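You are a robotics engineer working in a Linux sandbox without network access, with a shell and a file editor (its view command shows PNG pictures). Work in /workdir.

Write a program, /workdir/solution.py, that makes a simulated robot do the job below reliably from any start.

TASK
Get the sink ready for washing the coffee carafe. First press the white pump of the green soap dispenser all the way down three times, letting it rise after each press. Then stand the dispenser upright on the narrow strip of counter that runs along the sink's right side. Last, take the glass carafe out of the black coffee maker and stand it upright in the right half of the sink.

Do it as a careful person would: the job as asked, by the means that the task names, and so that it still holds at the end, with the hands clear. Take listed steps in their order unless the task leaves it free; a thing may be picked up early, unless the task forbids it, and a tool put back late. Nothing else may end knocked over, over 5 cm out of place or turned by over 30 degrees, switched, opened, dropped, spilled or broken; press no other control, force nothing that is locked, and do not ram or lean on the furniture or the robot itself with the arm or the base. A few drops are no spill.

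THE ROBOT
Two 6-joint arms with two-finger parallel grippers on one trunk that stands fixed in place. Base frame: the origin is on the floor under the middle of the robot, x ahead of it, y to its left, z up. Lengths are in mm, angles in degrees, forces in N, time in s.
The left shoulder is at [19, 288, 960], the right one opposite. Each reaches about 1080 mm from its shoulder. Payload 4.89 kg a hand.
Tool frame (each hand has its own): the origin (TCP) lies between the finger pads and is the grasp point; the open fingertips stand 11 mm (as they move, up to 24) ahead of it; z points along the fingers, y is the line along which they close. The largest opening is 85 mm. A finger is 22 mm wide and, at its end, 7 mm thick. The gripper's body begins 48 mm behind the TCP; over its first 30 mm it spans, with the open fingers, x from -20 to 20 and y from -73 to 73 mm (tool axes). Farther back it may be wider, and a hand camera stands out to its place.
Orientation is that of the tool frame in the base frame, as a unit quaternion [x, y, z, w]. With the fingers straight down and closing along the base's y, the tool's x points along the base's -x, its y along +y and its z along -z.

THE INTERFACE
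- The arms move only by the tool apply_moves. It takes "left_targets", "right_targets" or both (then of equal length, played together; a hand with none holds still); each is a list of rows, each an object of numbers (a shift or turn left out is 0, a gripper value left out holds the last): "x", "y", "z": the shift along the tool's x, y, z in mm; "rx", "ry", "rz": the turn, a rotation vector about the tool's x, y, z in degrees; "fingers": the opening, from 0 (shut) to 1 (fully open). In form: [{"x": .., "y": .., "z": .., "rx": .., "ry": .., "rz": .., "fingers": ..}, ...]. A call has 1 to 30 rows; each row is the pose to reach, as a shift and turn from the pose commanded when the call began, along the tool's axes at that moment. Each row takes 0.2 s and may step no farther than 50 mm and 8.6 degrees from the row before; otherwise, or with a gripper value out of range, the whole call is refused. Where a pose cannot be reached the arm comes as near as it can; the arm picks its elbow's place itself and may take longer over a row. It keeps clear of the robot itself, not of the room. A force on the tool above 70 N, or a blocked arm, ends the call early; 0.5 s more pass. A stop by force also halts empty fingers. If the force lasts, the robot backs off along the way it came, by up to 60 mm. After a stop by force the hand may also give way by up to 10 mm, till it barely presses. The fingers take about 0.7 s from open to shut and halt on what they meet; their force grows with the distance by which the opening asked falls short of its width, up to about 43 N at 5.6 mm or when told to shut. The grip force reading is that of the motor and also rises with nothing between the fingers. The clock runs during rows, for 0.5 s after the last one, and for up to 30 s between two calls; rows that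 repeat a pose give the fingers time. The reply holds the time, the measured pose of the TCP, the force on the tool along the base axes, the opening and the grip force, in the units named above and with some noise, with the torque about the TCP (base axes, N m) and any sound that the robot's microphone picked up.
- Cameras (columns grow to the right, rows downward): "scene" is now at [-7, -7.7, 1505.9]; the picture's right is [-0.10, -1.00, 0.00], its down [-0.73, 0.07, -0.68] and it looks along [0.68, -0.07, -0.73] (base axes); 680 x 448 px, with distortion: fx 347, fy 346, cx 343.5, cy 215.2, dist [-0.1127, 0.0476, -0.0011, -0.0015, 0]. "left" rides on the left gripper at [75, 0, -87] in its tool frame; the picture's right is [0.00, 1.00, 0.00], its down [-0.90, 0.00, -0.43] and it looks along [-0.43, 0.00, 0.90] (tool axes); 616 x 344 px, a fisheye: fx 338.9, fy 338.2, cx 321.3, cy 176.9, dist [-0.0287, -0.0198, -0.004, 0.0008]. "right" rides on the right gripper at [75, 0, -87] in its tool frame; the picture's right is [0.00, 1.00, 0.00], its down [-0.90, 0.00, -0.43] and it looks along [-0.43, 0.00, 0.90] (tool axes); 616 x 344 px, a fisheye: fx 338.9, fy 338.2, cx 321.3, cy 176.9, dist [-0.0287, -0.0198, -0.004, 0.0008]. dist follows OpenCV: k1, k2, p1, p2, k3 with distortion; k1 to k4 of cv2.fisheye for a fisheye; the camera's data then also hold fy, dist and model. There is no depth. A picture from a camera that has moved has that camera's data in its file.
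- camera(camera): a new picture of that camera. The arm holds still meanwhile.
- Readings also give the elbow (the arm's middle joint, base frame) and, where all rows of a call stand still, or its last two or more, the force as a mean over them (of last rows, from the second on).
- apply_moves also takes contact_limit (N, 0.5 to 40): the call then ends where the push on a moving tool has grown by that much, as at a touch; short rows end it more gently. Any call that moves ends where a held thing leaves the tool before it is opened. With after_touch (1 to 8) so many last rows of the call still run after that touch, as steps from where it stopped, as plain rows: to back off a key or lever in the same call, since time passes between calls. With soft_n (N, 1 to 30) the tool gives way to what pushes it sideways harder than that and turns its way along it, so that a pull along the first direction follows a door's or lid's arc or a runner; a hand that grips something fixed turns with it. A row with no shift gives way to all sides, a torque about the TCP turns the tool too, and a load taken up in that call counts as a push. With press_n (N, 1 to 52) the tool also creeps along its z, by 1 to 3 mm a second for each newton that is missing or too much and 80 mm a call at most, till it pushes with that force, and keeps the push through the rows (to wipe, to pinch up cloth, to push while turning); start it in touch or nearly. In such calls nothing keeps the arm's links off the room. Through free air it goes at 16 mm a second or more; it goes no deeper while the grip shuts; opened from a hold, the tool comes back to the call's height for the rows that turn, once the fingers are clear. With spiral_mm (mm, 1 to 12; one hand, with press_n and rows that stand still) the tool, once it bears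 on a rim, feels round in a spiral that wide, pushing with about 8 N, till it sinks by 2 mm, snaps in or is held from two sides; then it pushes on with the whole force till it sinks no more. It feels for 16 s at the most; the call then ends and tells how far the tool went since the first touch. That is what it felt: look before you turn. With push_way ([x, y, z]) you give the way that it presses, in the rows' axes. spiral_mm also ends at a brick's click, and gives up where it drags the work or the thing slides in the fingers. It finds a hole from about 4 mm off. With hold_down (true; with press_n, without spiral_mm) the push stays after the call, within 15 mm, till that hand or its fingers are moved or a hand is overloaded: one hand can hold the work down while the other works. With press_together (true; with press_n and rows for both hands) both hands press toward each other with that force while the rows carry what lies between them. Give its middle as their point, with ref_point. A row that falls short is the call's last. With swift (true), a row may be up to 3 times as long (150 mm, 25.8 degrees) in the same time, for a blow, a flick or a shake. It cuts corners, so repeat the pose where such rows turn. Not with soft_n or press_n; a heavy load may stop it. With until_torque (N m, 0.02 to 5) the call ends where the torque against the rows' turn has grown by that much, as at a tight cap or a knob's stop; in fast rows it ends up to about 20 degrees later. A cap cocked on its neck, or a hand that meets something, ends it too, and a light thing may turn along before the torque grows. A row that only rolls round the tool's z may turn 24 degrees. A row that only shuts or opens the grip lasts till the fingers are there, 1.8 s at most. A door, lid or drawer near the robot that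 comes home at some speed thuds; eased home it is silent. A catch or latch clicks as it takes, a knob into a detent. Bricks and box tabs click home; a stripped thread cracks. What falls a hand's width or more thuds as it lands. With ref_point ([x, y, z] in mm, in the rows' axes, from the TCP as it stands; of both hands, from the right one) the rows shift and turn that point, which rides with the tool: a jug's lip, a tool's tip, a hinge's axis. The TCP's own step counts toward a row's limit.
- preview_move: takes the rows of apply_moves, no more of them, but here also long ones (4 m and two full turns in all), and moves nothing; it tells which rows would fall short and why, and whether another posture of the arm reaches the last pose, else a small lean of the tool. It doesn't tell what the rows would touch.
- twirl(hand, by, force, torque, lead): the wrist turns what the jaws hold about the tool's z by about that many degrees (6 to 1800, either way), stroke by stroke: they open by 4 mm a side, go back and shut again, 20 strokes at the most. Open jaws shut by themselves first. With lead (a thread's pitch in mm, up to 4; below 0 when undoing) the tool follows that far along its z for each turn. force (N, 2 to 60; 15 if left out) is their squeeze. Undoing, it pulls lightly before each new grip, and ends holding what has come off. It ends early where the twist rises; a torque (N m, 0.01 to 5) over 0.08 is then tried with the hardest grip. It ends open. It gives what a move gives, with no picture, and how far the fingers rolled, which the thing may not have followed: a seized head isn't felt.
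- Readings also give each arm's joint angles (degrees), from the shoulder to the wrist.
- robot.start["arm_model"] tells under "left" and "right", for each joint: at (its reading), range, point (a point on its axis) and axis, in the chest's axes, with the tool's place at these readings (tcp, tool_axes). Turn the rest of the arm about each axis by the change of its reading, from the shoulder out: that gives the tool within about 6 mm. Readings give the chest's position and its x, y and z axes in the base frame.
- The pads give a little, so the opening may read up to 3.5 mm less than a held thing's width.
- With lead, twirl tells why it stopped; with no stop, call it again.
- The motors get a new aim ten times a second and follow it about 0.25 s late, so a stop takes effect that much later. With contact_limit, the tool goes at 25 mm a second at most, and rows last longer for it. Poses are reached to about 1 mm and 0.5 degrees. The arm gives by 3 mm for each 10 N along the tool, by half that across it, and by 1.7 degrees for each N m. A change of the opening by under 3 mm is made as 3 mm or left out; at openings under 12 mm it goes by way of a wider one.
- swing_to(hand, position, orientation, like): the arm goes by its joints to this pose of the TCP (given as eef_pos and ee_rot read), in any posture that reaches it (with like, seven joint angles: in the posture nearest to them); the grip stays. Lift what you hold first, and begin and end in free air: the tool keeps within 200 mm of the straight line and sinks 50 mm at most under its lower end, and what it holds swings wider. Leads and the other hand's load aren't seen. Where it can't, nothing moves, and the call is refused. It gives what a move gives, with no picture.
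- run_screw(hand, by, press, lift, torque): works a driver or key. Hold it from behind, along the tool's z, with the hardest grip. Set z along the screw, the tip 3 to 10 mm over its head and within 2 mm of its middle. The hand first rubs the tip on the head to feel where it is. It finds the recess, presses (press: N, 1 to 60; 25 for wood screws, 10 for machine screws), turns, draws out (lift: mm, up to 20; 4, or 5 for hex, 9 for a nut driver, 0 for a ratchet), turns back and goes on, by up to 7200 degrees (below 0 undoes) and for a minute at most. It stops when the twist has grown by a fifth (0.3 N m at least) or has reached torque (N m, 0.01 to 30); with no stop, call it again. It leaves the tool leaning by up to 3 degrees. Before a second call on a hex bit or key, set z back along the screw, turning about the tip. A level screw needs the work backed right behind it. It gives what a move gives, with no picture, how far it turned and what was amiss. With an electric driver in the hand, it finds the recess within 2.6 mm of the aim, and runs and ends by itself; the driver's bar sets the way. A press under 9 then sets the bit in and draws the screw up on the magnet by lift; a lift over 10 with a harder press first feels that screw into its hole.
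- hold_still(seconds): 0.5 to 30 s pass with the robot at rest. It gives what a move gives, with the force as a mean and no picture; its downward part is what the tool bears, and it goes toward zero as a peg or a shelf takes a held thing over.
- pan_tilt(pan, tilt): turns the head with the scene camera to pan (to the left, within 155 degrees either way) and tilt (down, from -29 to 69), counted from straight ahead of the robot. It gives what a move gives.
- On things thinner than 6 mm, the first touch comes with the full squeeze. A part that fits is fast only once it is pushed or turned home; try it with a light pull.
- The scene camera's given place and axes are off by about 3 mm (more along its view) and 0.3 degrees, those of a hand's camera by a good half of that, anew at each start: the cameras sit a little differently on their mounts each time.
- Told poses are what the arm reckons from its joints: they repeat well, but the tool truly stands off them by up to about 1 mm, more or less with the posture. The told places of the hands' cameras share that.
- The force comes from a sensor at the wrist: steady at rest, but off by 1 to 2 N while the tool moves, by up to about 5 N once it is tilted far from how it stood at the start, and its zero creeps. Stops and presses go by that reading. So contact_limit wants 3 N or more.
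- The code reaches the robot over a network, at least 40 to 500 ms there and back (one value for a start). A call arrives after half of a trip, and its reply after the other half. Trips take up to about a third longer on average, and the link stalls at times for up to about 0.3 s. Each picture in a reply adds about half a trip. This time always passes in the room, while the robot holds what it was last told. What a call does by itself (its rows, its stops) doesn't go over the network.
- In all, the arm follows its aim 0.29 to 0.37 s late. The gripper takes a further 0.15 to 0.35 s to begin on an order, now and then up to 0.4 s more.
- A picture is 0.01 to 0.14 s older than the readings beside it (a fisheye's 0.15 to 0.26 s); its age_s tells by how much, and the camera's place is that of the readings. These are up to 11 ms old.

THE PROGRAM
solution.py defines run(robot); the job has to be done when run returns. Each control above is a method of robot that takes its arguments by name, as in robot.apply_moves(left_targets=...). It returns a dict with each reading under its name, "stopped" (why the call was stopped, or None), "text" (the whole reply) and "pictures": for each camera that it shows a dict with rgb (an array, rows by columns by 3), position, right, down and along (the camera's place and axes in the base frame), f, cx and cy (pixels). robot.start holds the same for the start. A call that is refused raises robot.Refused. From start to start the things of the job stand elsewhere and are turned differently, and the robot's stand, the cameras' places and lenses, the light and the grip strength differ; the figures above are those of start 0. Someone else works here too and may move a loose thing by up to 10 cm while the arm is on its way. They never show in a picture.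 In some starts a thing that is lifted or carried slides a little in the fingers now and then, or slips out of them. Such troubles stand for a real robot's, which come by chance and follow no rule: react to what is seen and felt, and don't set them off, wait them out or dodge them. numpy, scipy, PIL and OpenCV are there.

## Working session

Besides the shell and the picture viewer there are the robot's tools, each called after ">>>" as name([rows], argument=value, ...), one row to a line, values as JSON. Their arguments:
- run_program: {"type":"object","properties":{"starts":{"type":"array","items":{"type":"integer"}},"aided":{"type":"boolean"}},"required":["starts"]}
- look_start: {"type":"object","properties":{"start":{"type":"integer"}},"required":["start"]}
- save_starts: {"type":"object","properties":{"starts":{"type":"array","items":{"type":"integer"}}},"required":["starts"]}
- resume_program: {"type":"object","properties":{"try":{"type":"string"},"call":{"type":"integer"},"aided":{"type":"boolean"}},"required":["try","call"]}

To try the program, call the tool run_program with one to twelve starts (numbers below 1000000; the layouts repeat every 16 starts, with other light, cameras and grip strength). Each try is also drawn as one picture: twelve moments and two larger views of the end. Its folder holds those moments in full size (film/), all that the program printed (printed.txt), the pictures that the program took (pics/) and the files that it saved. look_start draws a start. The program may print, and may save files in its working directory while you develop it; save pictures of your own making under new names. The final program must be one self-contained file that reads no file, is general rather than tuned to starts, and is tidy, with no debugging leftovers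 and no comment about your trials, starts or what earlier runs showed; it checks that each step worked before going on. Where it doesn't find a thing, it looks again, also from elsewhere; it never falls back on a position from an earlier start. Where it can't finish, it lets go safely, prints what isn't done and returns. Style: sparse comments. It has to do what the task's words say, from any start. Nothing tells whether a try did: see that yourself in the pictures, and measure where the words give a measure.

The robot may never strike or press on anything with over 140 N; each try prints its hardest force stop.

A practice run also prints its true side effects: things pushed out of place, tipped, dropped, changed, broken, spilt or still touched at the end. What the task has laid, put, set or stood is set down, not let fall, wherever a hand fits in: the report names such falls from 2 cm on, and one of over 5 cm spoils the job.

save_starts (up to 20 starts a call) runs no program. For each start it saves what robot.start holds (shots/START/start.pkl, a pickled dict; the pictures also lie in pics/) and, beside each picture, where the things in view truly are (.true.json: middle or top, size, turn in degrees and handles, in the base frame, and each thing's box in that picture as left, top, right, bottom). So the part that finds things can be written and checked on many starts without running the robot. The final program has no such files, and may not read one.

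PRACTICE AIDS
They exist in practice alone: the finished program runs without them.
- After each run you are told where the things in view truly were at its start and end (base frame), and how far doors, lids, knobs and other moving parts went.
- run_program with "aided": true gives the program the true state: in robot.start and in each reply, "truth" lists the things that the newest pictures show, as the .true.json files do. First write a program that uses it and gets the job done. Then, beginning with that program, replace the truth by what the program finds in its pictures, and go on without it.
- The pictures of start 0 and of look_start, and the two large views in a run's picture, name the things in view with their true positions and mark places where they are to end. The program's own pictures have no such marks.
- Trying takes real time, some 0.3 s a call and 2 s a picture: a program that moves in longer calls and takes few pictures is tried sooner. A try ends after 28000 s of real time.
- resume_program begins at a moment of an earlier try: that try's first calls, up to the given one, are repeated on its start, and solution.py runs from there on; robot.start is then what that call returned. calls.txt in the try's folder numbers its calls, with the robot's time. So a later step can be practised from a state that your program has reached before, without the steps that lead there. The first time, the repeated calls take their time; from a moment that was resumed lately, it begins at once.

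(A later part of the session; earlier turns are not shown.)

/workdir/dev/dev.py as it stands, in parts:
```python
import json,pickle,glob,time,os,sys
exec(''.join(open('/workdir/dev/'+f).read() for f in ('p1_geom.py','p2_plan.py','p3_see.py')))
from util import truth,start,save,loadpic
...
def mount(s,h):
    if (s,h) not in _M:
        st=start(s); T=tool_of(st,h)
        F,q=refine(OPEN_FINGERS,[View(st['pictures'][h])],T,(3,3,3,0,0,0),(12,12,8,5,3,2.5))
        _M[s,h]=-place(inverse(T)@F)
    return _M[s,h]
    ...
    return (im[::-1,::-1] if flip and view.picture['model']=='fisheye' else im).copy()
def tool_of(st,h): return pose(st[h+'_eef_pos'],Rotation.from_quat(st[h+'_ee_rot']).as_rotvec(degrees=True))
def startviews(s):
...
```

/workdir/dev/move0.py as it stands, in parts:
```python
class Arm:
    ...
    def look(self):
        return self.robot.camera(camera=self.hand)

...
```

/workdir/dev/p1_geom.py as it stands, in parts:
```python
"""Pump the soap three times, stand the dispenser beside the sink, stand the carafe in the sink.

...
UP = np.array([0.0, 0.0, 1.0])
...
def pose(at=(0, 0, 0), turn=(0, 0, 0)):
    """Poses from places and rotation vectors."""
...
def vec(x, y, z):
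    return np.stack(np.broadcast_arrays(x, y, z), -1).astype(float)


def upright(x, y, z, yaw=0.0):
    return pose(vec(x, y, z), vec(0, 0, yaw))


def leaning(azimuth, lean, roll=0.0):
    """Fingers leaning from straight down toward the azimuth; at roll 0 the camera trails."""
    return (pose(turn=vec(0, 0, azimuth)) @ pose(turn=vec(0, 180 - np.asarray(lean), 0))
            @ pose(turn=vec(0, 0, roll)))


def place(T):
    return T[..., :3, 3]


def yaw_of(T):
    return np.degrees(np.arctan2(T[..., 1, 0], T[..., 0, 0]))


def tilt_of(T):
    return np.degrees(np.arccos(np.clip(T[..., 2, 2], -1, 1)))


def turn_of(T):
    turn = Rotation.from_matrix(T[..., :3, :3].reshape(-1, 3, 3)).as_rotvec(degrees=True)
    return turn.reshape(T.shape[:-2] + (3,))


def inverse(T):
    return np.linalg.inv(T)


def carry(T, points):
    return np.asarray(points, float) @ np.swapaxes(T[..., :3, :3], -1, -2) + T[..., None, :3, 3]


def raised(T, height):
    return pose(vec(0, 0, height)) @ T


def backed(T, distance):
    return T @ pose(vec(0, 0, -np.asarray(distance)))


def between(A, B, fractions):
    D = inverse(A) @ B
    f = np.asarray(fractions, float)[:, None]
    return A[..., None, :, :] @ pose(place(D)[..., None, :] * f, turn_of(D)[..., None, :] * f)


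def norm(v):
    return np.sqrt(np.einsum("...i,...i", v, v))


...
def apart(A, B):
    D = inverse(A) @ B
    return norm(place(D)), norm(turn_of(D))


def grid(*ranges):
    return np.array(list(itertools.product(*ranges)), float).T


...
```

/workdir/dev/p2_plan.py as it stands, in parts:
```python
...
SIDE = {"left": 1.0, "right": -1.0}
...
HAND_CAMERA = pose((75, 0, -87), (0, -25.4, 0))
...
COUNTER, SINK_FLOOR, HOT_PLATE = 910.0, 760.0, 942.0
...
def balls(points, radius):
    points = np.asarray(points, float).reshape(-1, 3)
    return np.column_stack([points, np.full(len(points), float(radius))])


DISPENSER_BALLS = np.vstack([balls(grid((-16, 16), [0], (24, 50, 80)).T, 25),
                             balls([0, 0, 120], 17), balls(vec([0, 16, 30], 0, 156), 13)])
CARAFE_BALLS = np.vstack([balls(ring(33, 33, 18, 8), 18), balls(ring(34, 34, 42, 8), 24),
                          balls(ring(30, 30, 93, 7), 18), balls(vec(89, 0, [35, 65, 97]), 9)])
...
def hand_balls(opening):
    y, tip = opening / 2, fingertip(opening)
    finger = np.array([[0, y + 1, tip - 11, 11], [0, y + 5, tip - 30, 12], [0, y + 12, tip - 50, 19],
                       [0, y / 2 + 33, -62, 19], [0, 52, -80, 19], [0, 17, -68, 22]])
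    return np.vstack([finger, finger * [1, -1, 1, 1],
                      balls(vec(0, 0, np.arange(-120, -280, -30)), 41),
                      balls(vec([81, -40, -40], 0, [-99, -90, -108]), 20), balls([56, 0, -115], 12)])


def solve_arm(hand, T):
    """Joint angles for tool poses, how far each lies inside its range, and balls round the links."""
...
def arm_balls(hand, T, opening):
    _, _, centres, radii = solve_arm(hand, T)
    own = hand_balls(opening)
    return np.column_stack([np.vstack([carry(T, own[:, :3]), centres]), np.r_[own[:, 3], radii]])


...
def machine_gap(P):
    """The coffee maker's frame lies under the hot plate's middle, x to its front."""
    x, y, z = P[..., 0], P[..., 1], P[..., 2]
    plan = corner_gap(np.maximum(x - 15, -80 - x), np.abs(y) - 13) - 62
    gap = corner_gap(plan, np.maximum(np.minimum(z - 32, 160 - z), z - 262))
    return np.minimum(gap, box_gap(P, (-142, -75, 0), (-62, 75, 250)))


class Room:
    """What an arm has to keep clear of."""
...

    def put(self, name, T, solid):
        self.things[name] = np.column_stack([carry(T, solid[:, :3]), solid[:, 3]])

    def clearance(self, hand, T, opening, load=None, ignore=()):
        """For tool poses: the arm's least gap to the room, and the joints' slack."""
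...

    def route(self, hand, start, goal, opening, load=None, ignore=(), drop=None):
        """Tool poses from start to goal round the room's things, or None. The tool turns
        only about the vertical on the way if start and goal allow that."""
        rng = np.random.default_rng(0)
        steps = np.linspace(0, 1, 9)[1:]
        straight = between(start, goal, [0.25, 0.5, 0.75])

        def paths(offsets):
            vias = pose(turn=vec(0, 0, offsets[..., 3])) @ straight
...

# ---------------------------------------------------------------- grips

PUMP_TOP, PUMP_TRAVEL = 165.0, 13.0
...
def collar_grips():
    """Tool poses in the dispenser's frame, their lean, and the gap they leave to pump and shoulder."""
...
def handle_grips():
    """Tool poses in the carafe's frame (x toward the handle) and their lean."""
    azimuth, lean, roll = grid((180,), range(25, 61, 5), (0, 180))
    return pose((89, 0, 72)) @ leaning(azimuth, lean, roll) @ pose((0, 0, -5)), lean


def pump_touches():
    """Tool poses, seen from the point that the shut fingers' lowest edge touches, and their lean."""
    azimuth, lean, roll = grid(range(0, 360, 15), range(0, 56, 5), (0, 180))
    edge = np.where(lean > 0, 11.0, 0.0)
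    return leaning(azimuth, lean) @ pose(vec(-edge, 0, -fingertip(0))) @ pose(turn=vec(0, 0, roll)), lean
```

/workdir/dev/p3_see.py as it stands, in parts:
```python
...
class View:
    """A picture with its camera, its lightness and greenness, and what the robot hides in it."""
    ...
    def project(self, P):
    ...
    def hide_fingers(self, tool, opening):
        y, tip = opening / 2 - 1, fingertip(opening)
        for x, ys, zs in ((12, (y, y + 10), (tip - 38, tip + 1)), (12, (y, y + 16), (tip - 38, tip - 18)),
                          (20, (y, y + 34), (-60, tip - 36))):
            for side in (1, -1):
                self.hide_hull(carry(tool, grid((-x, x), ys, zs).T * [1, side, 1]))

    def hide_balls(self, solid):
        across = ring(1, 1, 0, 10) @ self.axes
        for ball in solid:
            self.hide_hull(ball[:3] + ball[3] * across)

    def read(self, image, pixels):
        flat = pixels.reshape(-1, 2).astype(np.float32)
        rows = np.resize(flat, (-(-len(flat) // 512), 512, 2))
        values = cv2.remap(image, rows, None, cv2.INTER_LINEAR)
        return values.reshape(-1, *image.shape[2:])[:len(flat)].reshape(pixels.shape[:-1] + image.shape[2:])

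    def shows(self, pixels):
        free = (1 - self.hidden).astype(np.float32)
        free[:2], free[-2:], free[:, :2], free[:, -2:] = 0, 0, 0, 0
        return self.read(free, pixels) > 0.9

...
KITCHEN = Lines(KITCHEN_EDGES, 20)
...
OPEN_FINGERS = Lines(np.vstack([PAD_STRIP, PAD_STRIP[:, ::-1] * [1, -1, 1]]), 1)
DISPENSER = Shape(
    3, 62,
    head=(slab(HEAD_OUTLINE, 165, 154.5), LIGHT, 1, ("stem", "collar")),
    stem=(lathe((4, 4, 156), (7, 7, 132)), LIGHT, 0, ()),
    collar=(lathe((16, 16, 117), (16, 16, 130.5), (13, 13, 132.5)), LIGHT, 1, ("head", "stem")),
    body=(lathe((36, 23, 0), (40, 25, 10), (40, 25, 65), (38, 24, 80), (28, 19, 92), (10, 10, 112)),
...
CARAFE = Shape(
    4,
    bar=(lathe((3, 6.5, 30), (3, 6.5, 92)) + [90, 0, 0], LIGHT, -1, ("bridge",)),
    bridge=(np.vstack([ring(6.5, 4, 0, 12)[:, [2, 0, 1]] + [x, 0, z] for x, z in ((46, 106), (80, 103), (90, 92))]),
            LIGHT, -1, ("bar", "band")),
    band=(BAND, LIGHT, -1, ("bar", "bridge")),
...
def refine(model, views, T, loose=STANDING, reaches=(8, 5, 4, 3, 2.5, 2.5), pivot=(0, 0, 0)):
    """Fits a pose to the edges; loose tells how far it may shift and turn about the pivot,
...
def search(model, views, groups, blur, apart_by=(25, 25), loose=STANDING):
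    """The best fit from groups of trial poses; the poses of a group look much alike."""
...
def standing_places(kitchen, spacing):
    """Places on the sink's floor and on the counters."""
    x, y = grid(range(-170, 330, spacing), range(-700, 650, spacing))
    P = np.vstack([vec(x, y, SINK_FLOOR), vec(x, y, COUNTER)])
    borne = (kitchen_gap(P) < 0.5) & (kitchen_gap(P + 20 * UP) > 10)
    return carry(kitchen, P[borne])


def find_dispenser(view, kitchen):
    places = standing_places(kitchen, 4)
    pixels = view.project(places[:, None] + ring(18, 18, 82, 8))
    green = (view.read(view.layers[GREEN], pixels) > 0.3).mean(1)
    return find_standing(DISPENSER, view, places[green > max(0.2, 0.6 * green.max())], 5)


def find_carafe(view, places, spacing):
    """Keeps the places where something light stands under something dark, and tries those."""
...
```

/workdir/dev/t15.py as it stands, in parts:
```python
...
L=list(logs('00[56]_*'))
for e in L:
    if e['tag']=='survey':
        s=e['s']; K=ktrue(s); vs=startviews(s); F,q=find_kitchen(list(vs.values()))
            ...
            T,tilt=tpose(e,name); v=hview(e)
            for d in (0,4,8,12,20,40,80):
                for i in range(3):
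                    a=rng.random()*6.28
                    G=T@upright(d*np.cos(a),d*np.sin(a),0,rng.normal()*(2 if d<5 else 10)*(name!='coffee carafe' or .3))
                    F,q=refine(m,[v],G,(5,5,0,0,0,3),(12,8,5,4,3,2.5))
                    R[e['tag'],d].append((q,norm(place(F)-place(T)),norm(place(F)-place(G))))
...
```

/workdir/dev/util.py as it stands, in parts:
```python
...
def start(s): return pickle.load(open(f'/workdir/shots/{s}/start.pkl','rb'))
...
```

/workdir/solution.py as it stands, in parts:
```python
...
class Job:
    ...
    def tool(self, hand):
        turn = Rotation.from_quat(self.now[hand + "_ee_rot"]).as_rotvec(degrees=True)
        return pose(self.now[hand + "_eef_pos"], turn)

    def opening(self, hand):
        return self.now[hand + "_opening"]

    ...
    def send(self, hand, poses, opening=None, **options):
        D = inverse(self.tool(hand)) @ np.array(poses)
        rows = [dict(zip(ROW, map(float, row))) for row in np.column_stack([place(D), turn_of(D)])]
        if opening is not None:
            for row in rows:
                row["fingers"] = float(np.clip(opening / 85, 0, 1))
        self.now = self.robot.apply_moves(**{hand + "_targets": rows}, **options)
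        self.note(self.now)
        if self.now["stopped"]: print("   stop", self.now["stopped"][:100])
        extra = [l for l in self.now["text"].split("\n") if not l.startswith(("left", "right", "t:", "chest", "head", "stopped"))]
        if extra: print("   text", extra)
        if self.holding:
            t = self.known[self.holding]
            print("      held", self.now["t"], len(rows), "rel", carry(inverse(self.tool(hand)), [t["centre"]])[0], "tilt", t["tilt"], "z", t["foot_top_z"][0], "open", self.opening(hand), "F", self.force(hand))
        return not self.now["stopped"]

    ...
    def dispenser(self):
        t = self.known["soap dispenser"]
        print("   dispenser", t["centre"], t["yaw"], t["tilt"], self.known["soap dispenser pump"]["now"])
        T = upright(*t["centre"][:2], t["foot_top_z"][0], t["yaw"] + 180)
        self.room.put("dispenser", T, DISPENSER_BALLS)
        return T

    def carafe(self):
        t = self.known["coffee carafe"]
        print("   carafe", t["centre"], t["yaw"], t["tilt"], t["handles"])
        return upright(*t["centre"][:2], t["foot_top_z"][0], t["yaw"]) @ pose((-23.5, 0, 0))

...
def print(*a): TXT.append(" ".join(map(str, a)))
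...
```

```bash
cd /workdir/dev; cat >> p3_see.py <<'EOF'


def find_again(model, view, T):
    x, y = grid(range(-33, 34, 3), range(-33, 34, 3))
    return search(model, [view], [T @ upright(x, y, 0, yaw) for yaw in (-5, 0, 5)], 5, (6, 90), (10, 10, 0, 0, 0, 3))
EOF
python - <<'EOF'
s=open('/workdir/dev/t15.py').read()
a=s.index("for e in L:\n    if e['tag']=='survey'"); b=s.index("rng=")
s=s[:a]+s[b:]
s=s.replace("refine(m,[v],G,(5,5,0,0,0,3),(12,8,5,4,3,2.5))","find_again(m,v,G)").replace("range(3)","range(2)").replace("(0,4,8,12,20,40,80)","(2,12,20,30,50,80)")
open('/workdir/dev/t15.py','w').write(s)
EOF
time python t15.py
```

```text
('prepress', 2) right 16 minq 0.58 | wrong 0 maxq 0.0 maxq small shift 0.0
('prepress', 12) right 16 minq 0.45 | wrong 0 maxq 0.0 maxq small shift 0.0
('prepress', 20) right 16 minq 0.57 | wrong 0 maxq 0.0 maxq small shift 0.0
('prepress', 30) right 16 minq 0.5 | wrong 0 maxq 0.0 maxq small shift 0.0
('prepress', 50) right 8 minq 0.42 | wrong 8 maxq 0.39 maxq small shift 0.0
('prepress', 80) right 0 minq 9.0 | wrong 16 maxq 0.32 maxq small shift 0.0
('hover', 2) right 48 minq 0.49 | wrong 0 maxq 0.0 maxq small shift 0.0
('hover', 12) right 48 minq 0.45 | wrong 0 maxq 0.0 maxq small shift 0.0
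('hover', 20) right 48 minq 0.39 | wrong 0 maxq 0.0 maxq small shift 0.0
('hover', 30) right 47 minq 0.45 | wrong 1 maxq 0.49 maxq small shift 0.0
('hover', 50) right 30 minq 0.35 | wrong 18 maxq 0.39 maxq small shift 0.0
('hover', 80) right 0 minq 9.0 | wrong 48 maxq 0.28 maxq small shift 0.12
('pregrasp', 2) right 16 minq 0.49 | wrong 0 maxq 0.0 maxq small shift 0.0
('pregrasp', 12) right 15 minq 0.41 | wrong 1 maxq 0.24 maxq small shift 0.0
('pregrasp', 20) right 16 minq 0.46 | wrong 0 maxq 0.0 maxq small shift 0.0
('pregrasp', 30) right 16 minq 0.49 | wrong 0 maxq 0.0 maxq small shift 0.0
('pregrasp', 50) right 12 minq 0.42 | wrong 4 maxq 0.16 maxq small shift 0.0
('pregrasp', 80) right 0 minq 9.0 | wrong 16 maxq 0.32 maxq small shift 0.0
('around', 2) right 16 minq 0.36 | wrong 0 maxq 0.0 maxq small shift 0.0
('around', 12) right 16 minq 0.34 | wrong 0 maxq 0.0 maxq small shift 0.0
('around', 20) right 16 minq 0.32 | wrong 0 maxq 0.0 maxq small shift 0.0
('around', 30) right 16 minq 0.34 | wrong 0 maxq 0.0 maxq small shift 0.0
('around', 50) right 9 minq 0.25 | wrong 7 maxq 0.26 maxq small shift 0.0
('around', 80) right 1 minq 0.25 | wrong 15 maxq 0.26 maxq small shift 0.0
('cpre', 2) right 16 minq 0.68 | wrong 0 maxq 0.0 maxq small shift 0.0
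('cpre', 12) right 16 minq 0.68 | wrong 0 maxq 0.0 maxq small shift 0.0
('cpre', 20) right 16 minq 0.68 | wrong 0 maxq 0.0 maxq small shift 0.0
('cpre', 30) right 16 minq 0.67 | wrong 0 maxq 0.0 maxq small shift 0.0
('cpre', 50) right 15 minq 0.56 | wrong 1 maxq 0.29 maxq small shift 0.0
('cpre', 80) right 2 minq 0.74 | wrong 14 maxq 0.36 maxq small shift 0.0
('caround', 2) right 16 minq 0.74 | wrong 0 maxq 0.0 maxq small shift 0.0
('caround', 12) right 16 minq 0.74 | wrong 0 maxq 0.0 maxq small shift 0.0
('caround', 20) right 16 minq 0.74 | wrong 0 maxq 0.0 maxq small shift 0.0
('caround', 30) right 16 minq 0.74 | wrong 0 maxq 0.0 maxq small shift 0.0
('caround', 50) right 14 minq 0.56 | wrong 2 maxq 0.23 maxq small shift 0.0
('caround', 80) right 3 minq 0.59 | wrong 13 maxq 0.35 maxq small shift 0.0
real	1m48.107s
user	1m45.490s
sys	0m3.252s
```

```bash
cd /workdir/dev; python - <<'EOF'
s=open('p2_plan.py').read()
s=s.replace('''balls(vec([81, -40, -40], 0, [-99, -90, -108]), 20), balls([56, 0, -115], 12)])''','''balls(vec(-40, 0, [-90, -108]), 20), balls([81, 0, -99], 26), balls([56, 0, -115], 12)])''')
a=s.index('    def route('); b=s.index('# ---------------------------------------------------------------- grips')
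s=s[:a]+'''    def route(self, hand, start, goal, opening, load=None, ignore=()):
        """Tool poses from start to goal round the room's things, or None. The tool turns
        only about the vertical on the way if start and goal allow that."""
        rng = np.random.default_rng(0)
        straight = between(start, goal, [0.25, 0.5, 0.75])
        ends = self.clearance(hand, np.array([start, goal]), opening, load, ignore)[0]
        least = np.minimum([ends[0] - 1, 0, 0, ends[1] - 1], 0)

        def paths(offsets):
            vias = pose(turn=vec(0, 0, offsets[..., 3])) @ straight
            vias[..., :3, 3] = place(straight) + offsets[..., :3]
            first, last = (np.broadcast_to(T, (len(vias), 1, 4, 4)) for T in (start, goal))
            return np.concatenate([first, vias, last], 1)

        def rate(corners, samples):
            T = between(corners[:, :-1], corners[:, 1:], np.linspace(0, 1, samples + 1)[1:])
            gap, slack = self.clearance(hand, T, opening, load, ignore)
            roll = solve_arm(hand, np.concatenate([corners[:, :1], T.reshape(len(T), -1, 4, 4)], 1))[0][..., 5]
            wraps = np.abs(np.diff(roll, axis=1)).max(1) > 120
            distance, angle = apart(corners[:, :-1], corners[:, 1:])
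            tight = np.maximum(45 - gap, 0) ** 2 / 4 + 60 * np.maximum(6 - gap, 0) + 3 * np.maximum(8 - slack, 0) ** 2
            leg = np.hypot(distance, 3 * angle)
            cost = (tight.mean(-1) * (leg + 30)).sum(1) / 60 + leg.sum(1) + 1e5 * wraps
            free = (gap.min(-1) > least).all(1) & (slack.min((1, 2)) > -4) & ~wraps
            return cost, free, free & (tight.max((1, 2)) < 25)

        best = np.zeros((3, 4))
        if rate(paths(best[None]), 16)[2][0]:
            return [goal]
        spread = np.array([70, 70, 70, 25.0])
        for _ in range(3):
            for scale in (1.5, 1.0, 0.7, 0.5, 0.35, 0.25, 0.15, 0.1):
                noise = rng.normal(size=(60, 3, 4)) * (rng.random((60, 3, 1)) < 0.6)
                noise += rng.normal(size=(60, 1, 4)) * (rng.random((60, 1, 4)) < 0.4)
                offsets = np.concatenate([best[None], best + noise * spread * scale])
                best = offsets[rate(paths(offsets), 8)[0].argmin()]
            if rate(paths(best[None]), 24)[1][0]:
                return list(paths(best[None])[0, 1:])
            spread = spread * [1.3, 1.3, 1.3, 2.5]
        return None


'''+s[b:]
s=s.replace('''    def put(self, name, T, solid):
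        self.things[name] = np.column_stack([carry(T, solid[:, :3]), solid[:, 3]])

''','')
s=s.replace('''DISPENSER_BALLS = ''','''def moved_balls(T, solid):
    return np.column_stack([carry(T, solid[:, :3]), solid[:, 3]])


DISPENSER_BALLS = ''',1)
s=s.replace('''    own = hand_balls(opening)
    return np.column_stack([np.vstack([carry(T, own[:, :3]), centres]), np.r_[own[:, 3], radii]])''','''    return np.vstack([moved_balls(T, hand_balls(opening)), np.column_stack([centres, radii])])''')
open('p2_plan.py','w').write(s)
EOF
cat > p4_job.py <<'EOF'


# ---------------------------------------------------------------- moving

ROW = ("x", "y", "z", "rx", "ry", "rz")
OPEN = 85.0


class Trouble(Exception):
    pass


def eased(corners, step):
    """Poses along the corners, at most a step apart, that start and end gently."""
    corners = np.array(corners)
    distance, angle = apart(corners[:-1], corners[1:])
    marks = np.r_[0, np.cumsum(np.maximum(distance, 6 * angle) + 1e-6)]
    done, stride, poses = 0.0, 0.0, []
    while done < marks[-1]:
        stride = min(stride + 8, step, max(np.sqrt(16 * (marks[-1] - done)) - 4, 2))
        done = min(done + stride, marks[-1])
        leg = min(np.searchsorted(marks, done), len(marks) - 1) - 1
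        share = (done - marks[leg]) / (marks[leg + 1] - marks[leg])
        poses.append(between(corners[leg], corners[leg + 1], [share])[0])
    return np.array(poses + 2 * poses[-1:])


class Arm:
    def __init__(self, robot, hand, room):
        self.robot, self.hand, self.room, self.now = robot, hand, room, robot.start
        self.note(robot.start)
        # The open fingers' place in the picture tells how the camera sits on its mount.
        view = View(robot.start["pictures"][hand])
        fit, quality = refine(OPEN_FINGERS, [view], self.tool, (3, 3, 3, 0, 0, 0), (12, 12, 8, 5, 3, 2.5))
        self.mount_error = -place(inverse(self.tool) @ fit) * (quality > 0.75)

    def note(self, reply):
        self.stopped = reply.get("stopped")
        turn = Rotation.from_quat(reply[self.hand + "_ee_rot"]).as_rotvec(degrees=True)
        self.tool = pose(reply[self.hand + "_eef_pos"], turn)
        self.opening = reply[self.hand + "_opening"]
        self.push_up = reply[self.hand + "_force"][2]
        self.room.things[self.hand] = arm_balls(self.hand, self.tool, self.opening)

    def send(self, poses, opening=None, **options):
        D = inverse(self.tool) @ poses
        rows = [dict(zip(ROW, map(float, row))) for row in np.column_stack([place(D), turn_of(D)])]
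        if opening is not None:
            rows = [dict(row, fingers=opening / OPEN) for row in rows]
        self.note(self.robot.apply_moves(**{self.hand + "_targets": rows}, **options))
        return not self.stopped

    def follow(self, corners, step=40.0, opening=None, **options):
        poses = eased([self.tool, *corners], step)
        for part in np.array_split(poses, -(-len(poses) // 26)):
            if not self.send(part, opening, **options):
                return False
            distance, angle = apart(self.tool, part[-1])
            if distance > 9 or angle > 1.8:
                return False
        return True

    def travel(self, goal, opening):
        corners = self.room.route(self.hand, self.tool, goal, max(opening, self.opening))
        return corners is not None and self.follow(corners, opening=opening)

    def grip(self, opening):
        self.send(np.array([self.tool] * 3), opening)

    def wait(self, seconds):
        self.note(self.robot.hold_still(seconds=seconds))

    def view(self, picture=None):
        picture = picture or self.robot.camera(camera=self.hand)["pictures"][self.hand]
        view = View(picture, self.tool[:3, :3] @ self.mount_error)
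        view.hide_fingers(self.tool, self.opening)
        return view

    def go_to_best(self, poses, cost, opening, enough):
        merit = self.room.merit(self.hand, [poses], opening, enough=enough)
        distance, angle = apart(self.tool, poses)
        score = np.where(merit > 5, merit - cost - 0.01 * distance - 0.05 * angle, -np.inf)
        return any(score[k] > -np.inf and self.travel(poses[k], opening) for k in np.argsort(-score)[:4])

    def aim_camera(self, target, pitch, distance, azimuths, used):
        """Turns the hand's camera on the target, away from the places already used."""
        azimuth, more, farther = grid(azimuths, (-10, 0, 10, 20, 30), (0, 0.2, 0.45))
        cameras = backed(pose(target) @ leaning(azimuth, pitch + more), distance * (1 + farther))
        cost = 0.4 * np.abs(more) + 40 * farther
        for camera in used:
            cost += 60 * np.exp(-(norm(place(cameras) - camera) / 120) ** 2)
        return self.go_to_best(cameras @ inverse(HAND_CAMERA), cost, OPEN, 50)

    def tuck_in(self):
        x, y, z, azimuth = grid(range(50, 401, 50), range(300, 701, 80), (1100, 1175, 1250), (0, 30, 60))
        side = SIDE[self.hand]
        poses = pose(vec(x, side * y, z)) @ leaning(side * azimuth, 0)
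        return self.go_to_best(poses, 0.2 * norm(vec(x, y, z) - [200, 560, 1175]), OPEN, 100)


# ---------------------------------------------------------------- the two things

class Thing:
    """pose is where it was last seen or left; sure, whether it has stayed there since a look."""

    def __init__(self, room):
        self.room, self.pose, self.sure = room, None, False

    def settle(self, T, sure):
        self.pose, self.sure = T, sure
        self.room.things[self.name] = moved_balls(T, self.solid)

    def in_kitchen(self):
        return place(inverse(self.room.kitchen) @ self.pose)

    def load(self, grip):
        """Its balls in the tool's frame, with room for sagging in the fingers."""
        sagged = self.solid[self.solid[:, 2] < 30] - [0, 0, 25, 0]
        return moved_balls(inverse(grip), np.vstack([self.solid, sagged]))

    def outlook(self, target):
        return 20, 340, range(-90, 91, 15)

    def way_out(self):
        return [raised(self.pose, 20), raised(self.pose, 55)]


class Dispenser(Thing):
    name, shape, solid = "dispenser", DISPENSER, DISPENSER_BALLS
    opening, widths, approach, way_in = 64.0, (27.0, 36.0), 70.0, (55,)
    haunts = [(50, 260, SINK_FLOOR), (50, 450, SINK_FLOOR), (50, 0, COUNTER)]

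    def find(self, view):
        return find_dispenser(view, self.room.kitchen)

    def grips(self):
        G, lean, fit = collar_grips()
        return G, 0.15 * lean - 4 * np.minimum(fit, 3.5)

    def goals(self):
        x, yaw = grid((70, 90, 110), range(0, 360, 10))
        return self.room.kitchen @ upright(x, -3, COUNTER, yaw), -0.1 * x

    def leave(self, tool):
        return backed(tool, self.approach)

    def arrived(self):
        x, y, z = self.in_kitchen()
        return abs(x) < 140 and abs(y + 3) < 25 and abs(z - COUNTER) < 5


class Carafe(Thing):
    name, shape, solid = "carafe", CARAFE, CARAFE_BALLS
    opening, widths, approach, way_in = 45.0, (9.0, 18.0), 60.0, (205, 130, 55)
    haunts = [(50, 260, SINK_FLOOR), (50, 0, COUNTER), (150, -350, COUNTER)]

    def find(self, view):
        x, y = grid(range(-30, 31, 4), range(-30, 31, 4))
        fit = find_carafe(view, carry(self.room.machine, vec(x, y, HOT_PLATE - COUNTER)), 4)
        if fit[1] > 0.55:
            return fit
        return find_carafe(view, standing_places(self.room.kitchen, 7), 7)

    def in_machine(self, at):
        return norm(at - carry(self.room.machine, [[0, 0, HOT_PLATE - COUNTER]])[0]) < 50

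    def outlook(self, target):
        if self.in_machine(target):
            return 60, 320, yaw_of(self.room.machine) + np.arange(120, 271, 15)
        return 30, 380, range(-90, 91, 15)

    def grips(self):
        H, lean = handle_grips()
        return H, 0.2 * lean

    def goals(self):
        x, y, yaw = grid(range(0, 131, 20), (205, 224, 243), range(0, 360, 10))
        return self.room.kitchen @ upright(x, y, SINK_FLOOR, yaw), 0.03 * np.hypot(x - 60, 3 * (y - 224))

    def way_out(self):
        if not self.in_machine(place(self.pose)):
            return super().way_out()
        handle = yaw_of(inverse(self.room.machine) @ self.pose)
        way = np.radians(yaw_of(self.room.machine) + np.clip(handle, -65, 65))
        out = pose(135 * vec(np.cos(way), np.sin(way), 0)) @ self.pose
        return [raised(self.pose, 10), raised(out, 10), raised(out, 35)]

    def leave(self, tool):
        return raised(tool, 110)

    def arrived(self):
        x, y, z = self.in_kitchen()
        return abs(x - 60) < 105 and abs(y - 224) < 45 and abs(z - SINK_FLOOR) < 5


# ---------------------------------------------------------------- the job

PRESSES, FULL_PRESS, HOVER = 3, 20.0, 15.0


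class Job:
    def __init__(self, robot):
        self.robot, self.room = robot, Room()
        self.arm, self.idle = Arm(robot, "left", self.room), Arm(robot, "right", self.room)
        self.dispenser, self.carafe = Dispenser(self.room), Carafe(self.room)
        self.hand_views = [arm.view(robot.start["pictures"][arm.hand]) for arm in (self.arm, self.idle)]
        self.scene_views = [self.scene(robot.start["pictures"]["scene"])]
        self.holding = False

    def scene(self, picture=None):
        view = View(picture or self.robot.camera(camera="scene")["pictures"]["scene"])
        for hand in SIDE:
            view.hide_balls(self.room.things[hand])
        return view

    def look_round(self, find, enough, what):
        for pan in (0, 40, -40, None):
            T, quality = find(self.hand_views + self.scene_views)
            if quality > enough:
                return T
            if pan is not None:
                self.robot.pan_tilt(pan=pan, tilt=42)
                self.scene_views.append(self.scene())
        raise Trouble("the %s wasn't found" % what)

    def survey(self):
        room = self.room
        room.kitchen = self.look_round(find_kitchen, 0.42, "sink")
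        machine, quality = find_machine(self.hand_views + self.scene_views, room.kitchen)
        room.machine = machine if quality > 0.5 else None
        if not self.idle.tuck_in():
            raise Trouble("the right arm can't be put out of the way")
        self.scene_views.append(self.scene())
        room.machine = self.look_round(lambda views: find_machine(views, room.kitchen), 0.5, "coffee maker")
        self.carafe.settle(raised(room.machine, HOT_PLATE - COUNTER), False)
        self.glimpse(self.dispenser, self.scene_views[-1])

    def glimpse(self, thing, view):
        T, quality = thing.find(view)
        if quality > 0.65:
            thing.settle(T, False)
        return quality > 0.65

    def refit_room(self, view):
        room = self.room
        self.hand_views.append(view)
        room.kitchen = refine(KITCHEN, self.hand_views[:5], room.kitchen, (8, 8, 0, 0, 0, 0.5),
                              (4, 3, 2.5), pivot=(0, 200, COUNTER))[0]

    def locate(self, thing):
        """Looks where the thing is thought to be, then from elsewhere and at other places."""
        used, haunts = [], itertools.cycle(carry(self.room.kitchen, thing.haunts))
        hunch = thing.pose is not None
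        for attempt in range(8):
            target = place(thing.pose) if hunch else next(haunts)
            if self.arm.aim_camera(target + 70 * UP, *thing.outlook(target), used):
                view = self.arm.view()
                used.append(view.position)
                self.refit_room(view)
                T, quality = thing.find(view)
                if quality > 0.55:
                    thing.settle(T, view.shows(view.project(carry(T, thing.solid[:, :3]))).mean() > 0.8)
                    if thing.sure:
                        return
                    hunch = True
                    continue
            hunch = self.glimpse(thing, self.scene()) or (hunch and attempt == 0)
        raise Trouble("the %s wasn't found standing" % thing.name)

    def still_there(self, thing):
        """A close look that trims the thing's place, or finds that it has gone."""
        T, quality = find_again(thing.shape, self.arm.view(), thing.pose)
        thing.sure = quality > 0.25 and apart(T, thing.pose)[0] < 8
        if thing.sure or quality > 0.5:
            thing.settle(T, thing.sure)
        return thing.sure

    def pump(self):
        arm, thing, presses = self.arm, self.dispenser, 0
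        touches, lean = pump_touches()
        for _ in range(6):
            if not thing.sure:
                self.locate(thing)
            on_top = pose(place(raised(thing.pose, PUMP_TOP))) @ touches
            path = [raised(on_top, -16), raised(on_top, HOVER), backed(raised(on_top, HOVER), 50)]
            merit = self.room.merit(arm.hand, path, 0, ignore=[thing.name])
            best = np.where(merit > 0, merit - 0.25 * lean - 0.05 * apart(arm.tool, on_top)[1], -np.inf).argmax()
            if merit[best] <= 0:
                raise Trouble("the pump is out of reach")
            if not (arm.travel(path[-1][best], 0) and self.still_there(thing)):
                continue
            while presses < PRESSES and self.press(touches[best]):
                presses += 1
            arm.follow([backed(arm.tool, 50)], 20)
            if presses == PRESSES:
                return
            thing.sure = False
        raise Trouble("the pump was pressed %d times" % presses)

    def press(self, touch):
        """One press, down to where the pump stops giving, and time for it to rise."""
        arm = self.arm

        def over_pump(height):
            return pose(place(raised(self.dispenser.pose, PUMP_TOP + height))) @ touch

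        if not (arm.follow([over_pump(HOVER)], 5, contact_limit=5) and self.still_there(self.dispenser)):
            return False
        free = arm.push_up
        arm.follow([over_pump(HOVER / 2), over_pump(-PUMP_TRAVEL)], 5, contact_limit=FULL_PRESS)
        for _ in range(10):
            sunk = place(over_pump(0))[2] - place(arm.tool)[2]
            if arm.push_up - free > FULL_PRESS or sunk > PUMP_TRAVEL + 8:
                break
            arm.follow([raised(arm.tool, -3)], 3)
        pressed = arm.push_up - free > FULL_PRESS and abs(sunk - PUMP_TRAVEL) < 6
        arm.follow([over_pump(HOVER + 10)], 8)
        arm.wait(2.0)
        return pressed

    def plan(self, thing):
        """A grip, a goal that this grip can serve, and the way there."""
        room, hand = self.room, self.arm.hand
        (grips, grip_cost), (goals, goal_cost), out = thing.grips(), thing.goals(), thing.way_out()
        held = thing.pose @ grips
        taking = room.merit(hand, [backed(held, thing.approach), held, *(T @ grips for T in out)],
                            thing.opening, ignore=[thing.name])
        grip_cost = grip_cost + 0.03 * apart(self.arm.tool, held)[1]
        goal_cost = goal_cost + 0.03 * apart(goals, thing.pose)[1]
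        options = []
        for k in np.argsort(np.where(taking > 0, grip_cost - taking, np.inf))[:min(16, (taking > 0).sum())]:
            put = goals @ grips[k]
            merit = room.merit(hand, [put, thing.leave(put), *(raised(put, h) for h in thing.way_in)],
                               thing.opening, ignore=[thing.name])
            value = np.where(merit > 0, (merit + np.minimum(merit, taking[k])) / 2 - goal_cost - grip_cost[k], -np.inf)
            options.append((value.max(), k, value.argmax()))
        for value, k, j in sorted(options, reverse=True)[:5]:
            if value > -np.inf:
                way_in = [raised(goals[j] @ grips[k], h) for h in thing.way_in]
                way = room.route(hand, out[-1] @ grips[k], way_in[0], thing.widths[1], thing.load(grips[k]), [thing.name])
                if way is not None:
                    return grips[k], goals[j], way + way_in[1:]
        raise Trouble("there is no way to move the " + thing.name)

    def holds(self, thing):
        return thing.widths[0] < self.arm.opening < thing.widths[1]

    def take(self, thing, grip):
        arm = self.arm
        if not (arm.travel(backed(thing.pose @ grip, thing.approach), thing.opening) and self.still_there(thing)):
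            return False
        held = thing.pose @ grip
        if arm.follow([backed(held, thing.approach - 10), held], 5, contact_limit=6) and self.still_there(thing):
            arm.grip(0)
            if self.holds(thing):
                self.holding = True
                arm.follow([thing.way_out()[0] @ grip], 4)
                arm.wait(0.5)
                if self.holds(thing):
                    return True
        self.release(thing, backed(arm.tool, thing.approach))
        return False

    def release(self, thing, retreat):
        self.arm.grip(thing.opening)
        self.holding = thing.sure = False
        self.arm.follow([retreat], 5, contact_limit=10)

    def convey(self, corners, step, **options):
        """Follows the corners with a load, going on if it has merely slid in the fingers."""
        arm = self.arm
        for _ in range(4):
            poses, width = eased([arm.tool, *corners], 5), arm.opening
            if arm.follow(corners, step, **options):
                return True
            if arm.opening < 4 or abs(arm.opening - width) < 2:
                return False
            corners = poses[min(apart(poses, arm.tool)[0].argmin() + 1, len(poses) - 1):]
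        return False

    def set_down(self, thing, put):
        arm = self.arm
        arm.follow([raised(put, -15)], 2.5, contact_limit=4)
        if self.holds(thing) and place(arm.tool)[2] - place(put)[2] > 3:
            # It has tipped in the fingers and touches with one edge; a light push rights it.
            arm.follow([raised(put, -2)], 2, contact_limit=7)

    def shift(self, thing):
        arm = self.arm
        for _ in range(7):
            if not thing.sure:
                self.locate(thing)
            if thing.arrived():
                return
            grip, goal, way = self.plan(thing)
            if not self.take(thing, grip):
                continue
            out = [T @ grip for T in thing.way_out()]
            if self.convey(out[1:], 5, contact_limit=10) and self.convey(way, 25):
                self.set_down(thing, goal @ grip)
                thing.settle(goal, False)
                self.release(thing, thing.leave(arm.tool))
            elif arm.opening < 4:
                self.holding = thing.sure = False
            else:
                poses = eased([*out, *way], 5)
                self.convey(poses[apart(poses, arm.tool)[0].argmin()::-1], 10)
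                self.set_down(thing, thing.pose @ grip)
                self.release(thing, backed(arm.tool, thing.approach))
        raise Trouble("the %s wouldn't stay where it belongs" % thing.name)

    def recheck(self):
        self.dispenser.sure = False
        self.shift(self.dispenser)

    def let_go(self):
        """Stands a held thing on what is under it, and lifts the hand clear."""
        arm = self.arm
        if self.holding:
            arm.follow([raised(arm.tool, -300)], 4, contact_limit=4)
            if arm.stopped:
                arm.grip(arm.opening + 30)
                arm.follow([backed(arm.tool, 60)], 5, contact_limit=10)


def run(robot):
    job = Job(robot)
    steps = [("press the pump three times", job.pump),
             ("stand the dispenser on the strip", lambda: job.shift(job.dispenser)),
             ("stand the carafe in the sink", lambda: job.shift(job.carafe)),
             ("check that the dispenser still stands on the strip", job.recheck)]
    try:
        job.survey()
        while steps:
            steps[0][1]()
            steps.pop(0)
        print("Done.")
    except (Trouble, robot.Refused) as trouble:
        print("Stopped: %s. Not done: %s." % (trouble, "; ".join(name for name, _ in steps)))
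        job.let_go()
EOF
cat > p5_debug.py <<'EOF'


import pickle, time, traceback
TXT, LOG, STATE = [], [], {}
def say(*a): TXT.append(" ".join(map(str, a)))
def kpose(job, T):
    D = inverse(job.room.kitchen) @ T
    return f"{place(D)} yaw {yaw_of(D):.1f}"
def wrap(cls, name, after=None):
    f = getattr(cls, name)
    def g(self, *a, **k):
        STATE["d"] = STATE.get("d", 0) + 1
        t = time.process_time()
        if cls is Job: STATE["tag"] = name; STATE["job"] = self
        try: r = f(self, *a, **k)
        finally: STATE["d"] -= 1
        say(" " * STATE["d"] + name, after(self, r, *a) if after else r, f"({time.process_time() - t:.1f}s)")
        return r
    setattr(cls, name, g)
def truth_of(name):
    t = STATE.get("truth", {}).get(name)
    return "" if t is None else f"[{t['centre']} yaw {t.get('yaw')} tilt {t.get('tilt')} {t.get('foot_top_z', t.get('now'))}]"
NAMES = {"dispenser": "soap dispenser", "carafe": "coffee carafe"}
def seen(job, r, thing, *a):
    return f"{thing.name} {r} " + ("" if thing.pose is None else f"{place(thing.pose)} {yaw_of(thing.pose):.0f} K {kpose(job, thing.pose)} {truth_of(NAMES[thing.name])}")
for n in ("locate", "still_there", "take", "shift", "glimpse", "release", "set_down"): wrap(Job, n, seen)
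wrap(Job, "survey", lambda j, r: f"K {place(j.room.kitchen)} {yaw_of(j.room.kitchen):.1f} M {kpose(j, j.room.machine)} mount {j.arm.mount_error}")
wrap(Job, "press"); wrap(Job, "pump"); wrap(Job, "convey")
def planned(j, r, thing):
    g, goal, way = r
    m = lambda T: j.room.merit(j.arm.hand, [T[None]], thing.opening, ignore=[thing.name], enough=99)[0].round()
    T = eased([thing.way_out()[-1] @ g, *way], 10)
    gap, slack = j.room.clearance(j.arm.hand, T, thing.widths[1], thing.load(g), [thing.name])
    return f"lean {180 - tilt_of(g):.0f} at {place(g)} goal {kpose(j, goal)} merit {m(thing.pose @ g)} {m(goal @ g)} way gap {gap.min():.0f} slack {slack.min():.0f}"
wrap(Job, "plan", planned)
wrap(Room, "route", lambda s, r, *a: None if r is None else len(r))
for c in (Dispenser, Carafe): wrap(c, "find", lambda s, r, *a: f"q {r[1]:.2f}")
_again = find_again
def find_again(*a):
    r = _again(*a); say("      again q %.2f shift %s" % (r[1], place(r[0]) - place(a[2]))); return r
_fk, _fm = find_kitchen, find_machine
def find_kitchen(*a):
    r = _fk(*a); say("      kitchen q %.2f" % r[1]); return r
def find_machine(*a):
    r = _fm(*a); say("      machine q %.2f" % r[1]); return r
_view = Arm.view
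def view(self, picture=None):
    v = _view(self, picture)
    LOG.append(dict(n=len(LOG), hand=self.hand, pic=v.picture, truth=STATE.get("last"), tool=self.tool, opening=self.opening, tag=STATE.get("tag", "start"), shift=self.tool[:3, :3] @ self.mount_error))
    say("      picture", len(LOG) - 1)
    return v
Arm.view = view
class Spy:
    def __init__(self, robot): self.r = robot; self.start = robot.start; self.Refused = robot.Refused; self.keys = set(); self.n = 0
    def __getattr__(self, name):
        def call(**k):
            r = getattr(self.r, name)(**k); self.n += 1
            STATE["last"] = r.get("truth")
            for t in r.get("truth") or []: STATE.setdefault("truth", {})[t["name"]] = t
            for key in r:
                if key not in self.keys: self.keys.add(key); STATE.setdefault("keys", []).append(key)
            if name in ("apply_moves", "hold_still"):
                h = "right" if "right_targets" in k else "left"
                extra = [l for l in r["text"].split("\n") if not l.startswith(("left", "right", "t:", "chest", "head", "stopped"))]
                job = STATE.get("job"); tr = ""
                if job and job.holding: tr = truth_of("coffee carafe" if r["left_opening"] < 18 and job.dispenser.arrived() else "soap dispenser")
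                if STATE.get("tag") in ("press", "still_there") and r["left_opening"] < 3: tr = truth_of("soap dispenser pump").split("None ")[-1]
                say(f"        #{self.n} t {r['t']} {h[0]} n{len(k.get(h + '_targets', []))} cl {k.get('contact_limit', '-')} at {np.array(r[h + '_eef_pos'])} F {np.array(r[h + '_force'])} o {r[h + '_opening']}", tr, ("STOP " + r["stopped"][:110]) if r["stopped"] else "", extra or "")
            return r
        return call
_run = run
def run(robot):
    np.set_printoptions(precision=1, suppress=True)
    try: _run(Spy(robot))
    except Exception: say(traceback.format_exc()); print(traceback.format_exc()[-600:])
    finally:
        say(STATE.get("keys"))
        open("log.txt", "w").write("\n".join(TXT) + "\n")
        pickle.dump(LOG, open("log.pkl", "wb"))
EOF
cat > build.sh <<'EOF'
#!/bin/sh
cd /workdir/dev
cat p1_geom.py p2_plan.py p3_see.py p4_job.py $1 > ../solution.py
python -c "exec(open('../solution.py').read())"
EOF
chmod +x build.sh; ./build.sh p5_debug.py; cat plantest.py; sed -i "s/'p3_see.py')))/'p3_see.py','p4_job.py')))/" dev.py
```

```text
import sys,time
exec(open('p1_geom.py').read()+open('p2_plan.py').read())
np.set_printoptions(precision=0,suppress=True,linewidth=200)
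def room_for(u,v,h):
    r=Room(); r.kitchen=inverse(upright(u,v,0,h)); r.machine=r.kitchen@upright(219,-280,910,118); return r
stands=[(u,v,h) for h in (0,45) for u in (-530,-580,-630) for v in (-415,-465,-515)]
if __name__=='__main__':
    print(solve_arm('left',pose([447.0,158.4,1203.5],[0,180,0]))[:2],solve_arm('right',pose([386.1,35.6,1256.8],[0,180,0]))[:2])
    G,lean,fit=collar_grips()
    az=np.round(np.degrees(np.arctan2(-G[:,0,1],G[:,1,1])))*-1
    for l in range(0,61,5): print(l,sorted(set((int(-a)%360,round(f)) for a,f in zip(az[lean==l],fit[lean==l]) if 0<=-a%360<=90)))
    H,hl=handle_grips()
    for st in stands:
        r=room_for(*st); C=r.kitchen@upright(220.5,-279,942,183)
        out=[]
        for hand in SIDE:
            m=r.merit(hand,[C@H,backed(C@H,60)],40)
            res=[]
            for du in (-100,100):
                r.put('d',r.kitchen@upright(du,0,910,0),DISPENSER_BALLS)
                x,y,yaw=grid((0,30,60,90,120),(200,225,250),range(90,300,10))
                S=r.kitchen@upright(x,y,760,yaw)
                ms=np.array([r.merit(hand,[S@g,raised(S@g,90),raised(S@g,180)],35).max() for g in H])
                t=np.minimum(m,ms); k=t.argmax(); res.append((int(t[k]),int(hl[k]),int(k%2)))
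            out.append((hand,int(m.max()),res))
        print(st,out)
```

>>> run_program(starts=[11,13,4], aided=true)

```text
start 11: the program ran to its end; ended at 173 s after 76 calls; force stops 0; side effects: none; picture: runs/007_start11/film.png
truly, at the start (base frame, mm): soap dispenser pump middle [972.0, -28.0, 918.0], slid to -0.0 (shut 0.0, open 13.0); soap dispenser middle [964.0, -22.0, 828.0], turned 145.0 degrees; sink counter top [774.0, -117.0, 910.0], turned -135.0 degrees; coffee carafe middle [716.0, -454.0, 997.0], turned 138.0 degrees; kitchen sink top [975.0, -1.0, 760.0], turned -135.0 degrees; coffee maker lid middle [722.0, -501.0, 1161.0], turned to -0.0 degrees (shut 0.0, open 58.0); drip coffee maker middle [721.0, -499.0, 1032.0], turned 163.0 degrees; coffee maker switch middle [754.0, -392.0, 927.0], turned to -0.0 degrees (shut 0.0, open 14.0); paper towel roll middle [870.0, -368.0, 1057.0], turned -135.0 degrees; drip coffee maker cord middle [904.0, -433.0, 1055.0]; small skillet middle [632.0, -753.0, 1229.0], turned -135.0 degrees
truly, at the end (base frame, mm): soap dispenser pump middle [845.0, -191.0, 1068.0], slid to -0.0 (shut 0.0, open 13.0); soap dispenser middle [837.0, -185.0, 978.0], turned 144.0 degrees; sink counter top [774.0, -117.0, 910.0], turned -135.0 degrees; coffee carafe middle [998.0, -42.0, 815.0], turned 115.0 degrees; kitchen sink top [975.0, -1.0, 760.0], turned -135.0 degrees; paper towel roll middle [870.0, -368.0, 1057.0], turned -135.0 degrees; lid middle [988.0, -320.0, 1153.0], turned -120.0 degrees; soap refill bottle middle [988.0, -320.0, 1034.0], turned -120.0 degrees; lid middle [1071.0, -244.0, 1096.0], turned -125.0 degrees; coffee maker switch middle [754.0, -392.0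, 927.0], turned to -0.0 degrees (shut 0.0, open 14.0); drip coffee maker cord middle [904.0, -433.0, 1055.0]; dish soap bottle middle [1071.0, -244.0, 1007.0], turned -125.0 degrees; coffee maker lid middle [722.0, -501.0, 1161.0], turned to -0.0 degrees (shut 0.0, open 58.0); drip coffee maker plug middle [1000.0, -389.0, 1255.0], turned -135.0 degrees
truly, parts that move: soap dispenser pump slides from 0 (shut) to 13 (open) mm: -0 at the start, -0 to 13 on the way, -0 at the end; coffee maker lid turns from 0 (shut) to 58 (open) degrees: -0 at the start, -0 to -0 on the way, -0 at the end; coffee maker switch turns from 0 (shut) to 14 (open) degrees: -0 at the start, -0 to -0 on the way, -0 at the end; mug cabinet right door turns from 0 (shut) to 105 (open) degrees: 0 at the start, 0 to 0 on the way, 0 at the end; faucet lever turns from 0 (shut) to 28 (open) degrees: -0 at the start, -0 to -0 on the way, -0 at the end
Done.

start 13: the program ran to its end; ended at 174 s after 76 calls; force stops 0; side effects: none; picture: runs/007_start13/film.png
truly, at the start (base frame, mm): soap dispenser pump middle [967.0, 5.0, 918.0], slid to -0.0 (shut 0.0, open 13.0); soap dispenser middle [957.0, 4.0, 828.0], turned -176.0 degrees; sink counter top [704.0, -46.0, 910.0], turned -135.0 degrees; coffee carafe middle [645.0, -383.0, 997.0], turned 138.0 degrees; kitchen sink top [904.0, 70.0, 760.0], turned -135.0 degrees; coffee maker lid middle [651.0, -430.0, 1161.0], turned to -0.0 degrees (shut 0.0, open 58.0); drip coffee maker middle [651.0, -429.0, 1032.0], turned 163.0 degrees; coffee maker switch middle [684.0, -321.0, 927.0], turned to -0.0 degrees (shut 0.0, open 14.0); paper towel roll middle [799.0, -297.0, 1057.0], turned -135.0 degrees
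truly, at the end (base frame, mm): soap dispenser pump middle [786.0, -122.0, 1068.0], slid to -0.0 (shut 0.0, open 13.0); soap dispenser middle [776.0, -123.0, 978.0], turned -170.0 degrees; sink counter top [704.0, -46.0, 910.0], turned -135.0 degrees; coffee carafe middle [930.0, 65.0, 815.0], turned 96.0 degrees; kitchen sink top [904.0, 70.0, 760.0], turned -135.0 degrees; lid middle [917.0, -249.0, 1153.0], turned -120.0 degrees; paper towel roll middle [799.0, -297.0, 1057.0], turned -135.0 degrees; lid middle [1001.0, -173.0, 1096.0], turned -125.0 degrees; soap refill bottle middle [917.0, -249.0, 1034.0], turned -120.0 degrees; coffee maker lid middle [651.0, -430.0, 1161.0], turned to -0.0 degrees (shut 0.0, open 58.0); dish soap bottle middle [1001.0, -173.0, 1007.0], turned -125.0 degrees; drip coffee maker plug middle [929.0, -318.0, 1255.0], turned -135.0 degrees; drip coffee maker cord middle [833.0, -363.0, 1055.0]; outlet test button middle [960.0, -307.0, 1267.0], slid to -0.0 (shut 0.0, open 3.0); coffee maker switch middle [684.0, -321.0, 927.0], turned to -0.0 degrees (shut 0.0, open 14.0); drip coffee maker middle [651.0, -429.0, 1032.0], turned 163.0 degrees
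truly, parts that move: soap dispenser pump slides from 0 (shut) to 13 (open) mm: -0 at the start, -0 to 13 on the way, -0 at the end; coffee maker lid turns from 0 (shut) to 58 (open) degrees: -0 at the start, -0 to -0 on the way, -0 at the end; coffee maker switch turns from 0 (shut) to 14 (open) degrees: -0 at the start, -0 to -0 on the way, -0 at the end; faucet lever turns from 0 (shut) to 28 (open) degrees: -0 at the start, -0 to -0 on the way, -0 at the end; outlet test button slides from 0 (shut) to 3 (open) mm: -0 at the start, -0 to -0 on the way, -0 at the end
Done.

start 4: the program ran to its end; ended at 169 s after 73 calls; force stops 0; side effects: none; picture: runs/007_start4/film.png
truly, at the start (base frame, mm): soap dispenser pump middle [925.0, 69.0, 918.0], slid to -0.0 (shut 0.0, open 13.0); soap dispenser middle [915.0, 67.0, 828.0], turned -168.0 degrees; sink counter top [739.0, -81.0, 910.0], turned -135.0 degrees; coffee carafe middle [681.0, -419.0, 997.0], turned 138.0 degrees; coffee maker lid middle [687.0, -466.0, 1161.0], turned to -0.0 degrees (shut 0.0, open 58.0); drip coffee maker middle [686.0, -464.0, 1032.0], turned 163.0 degrees
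truly, at the end (base frame, mm): soap dispenser pump middle [823.0, -167.0, 1068.0], slid to -0.0 (shut 0.0, open 13.0); soap dispenser middle [814.0, -163.0, 978.0], turned 155.0 degrees; sink counter top [739.0, -81.0, 910.0], turned -135.0 degrees; coffee carafe middle [964.0, -4.0, 815.0], turned 105.0 degrees; kitchen sink top [940.0, 35.0, 760.0], turned -135.0 degrees; paper towel roll middle [834.0, -332.0, 1057.0], turned -135.0 degrees; lid middle [953.0, -285.0, 1153.0], turned -120.0 degrees; coffee maker lid middle [687.0, -466.0, 1161.0], turned to -0.0 degrees (shut 0.0, open 58.0); coffee maker switch middle [719.0, -356.0, 927.0], turned to -0.0 degrees (shut 0.0, open 14.0); soap refill bottle middle [953.0, -285.0, 1034.0], turned -120.0 degrees; drip coffee maker cord middle [869.0, -398.0, 1055.0]; lid middle [1036.0, -208.0, 1096.0], turned -125.0 degrees; drip coffee maker middle [686.0, -464.0, 1032.0], turned 163.0 degrees; drip coffee maker plug middle [965.0, -354.0, 1255.0], turned -135.0 degrees; dish soap bottle middle [1036.0, -208.0, 1007.0], turned -125.0 degrees; small skillet middle [597.0, -717.0, 1229.0], turned -135.0 degrees
truly, parts that move: soap dispenser pump slides from 0 (shut) to 13 (open) mm: -0 at the start, -0 to 13 on the way, -0 at the end; coffee maker lid turns from 0 (shut) to 58 (open) degrees: -0 at the start, -0 to -0 on the way, -0 at the end; coffee maker switch turns from 0 (shut) to 14 (open) degrees: -0 at the start, -0 to -0 on the way, -0 at the end; faucet lever turns from 0 (shut) to 28 (open) degrees: -0 at the start, -0 to -0 on the way, -0 at the end; outlet test button slides from 0 (shut) to 3 (open) mm: -0 at the start, -0 to -0 on the way, -0 at the end; outlet reset button slides from 0 (shut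) to 3 (open) mm: 3 at the start, 3 to 3 on the way, 3 at the end
Done.
```

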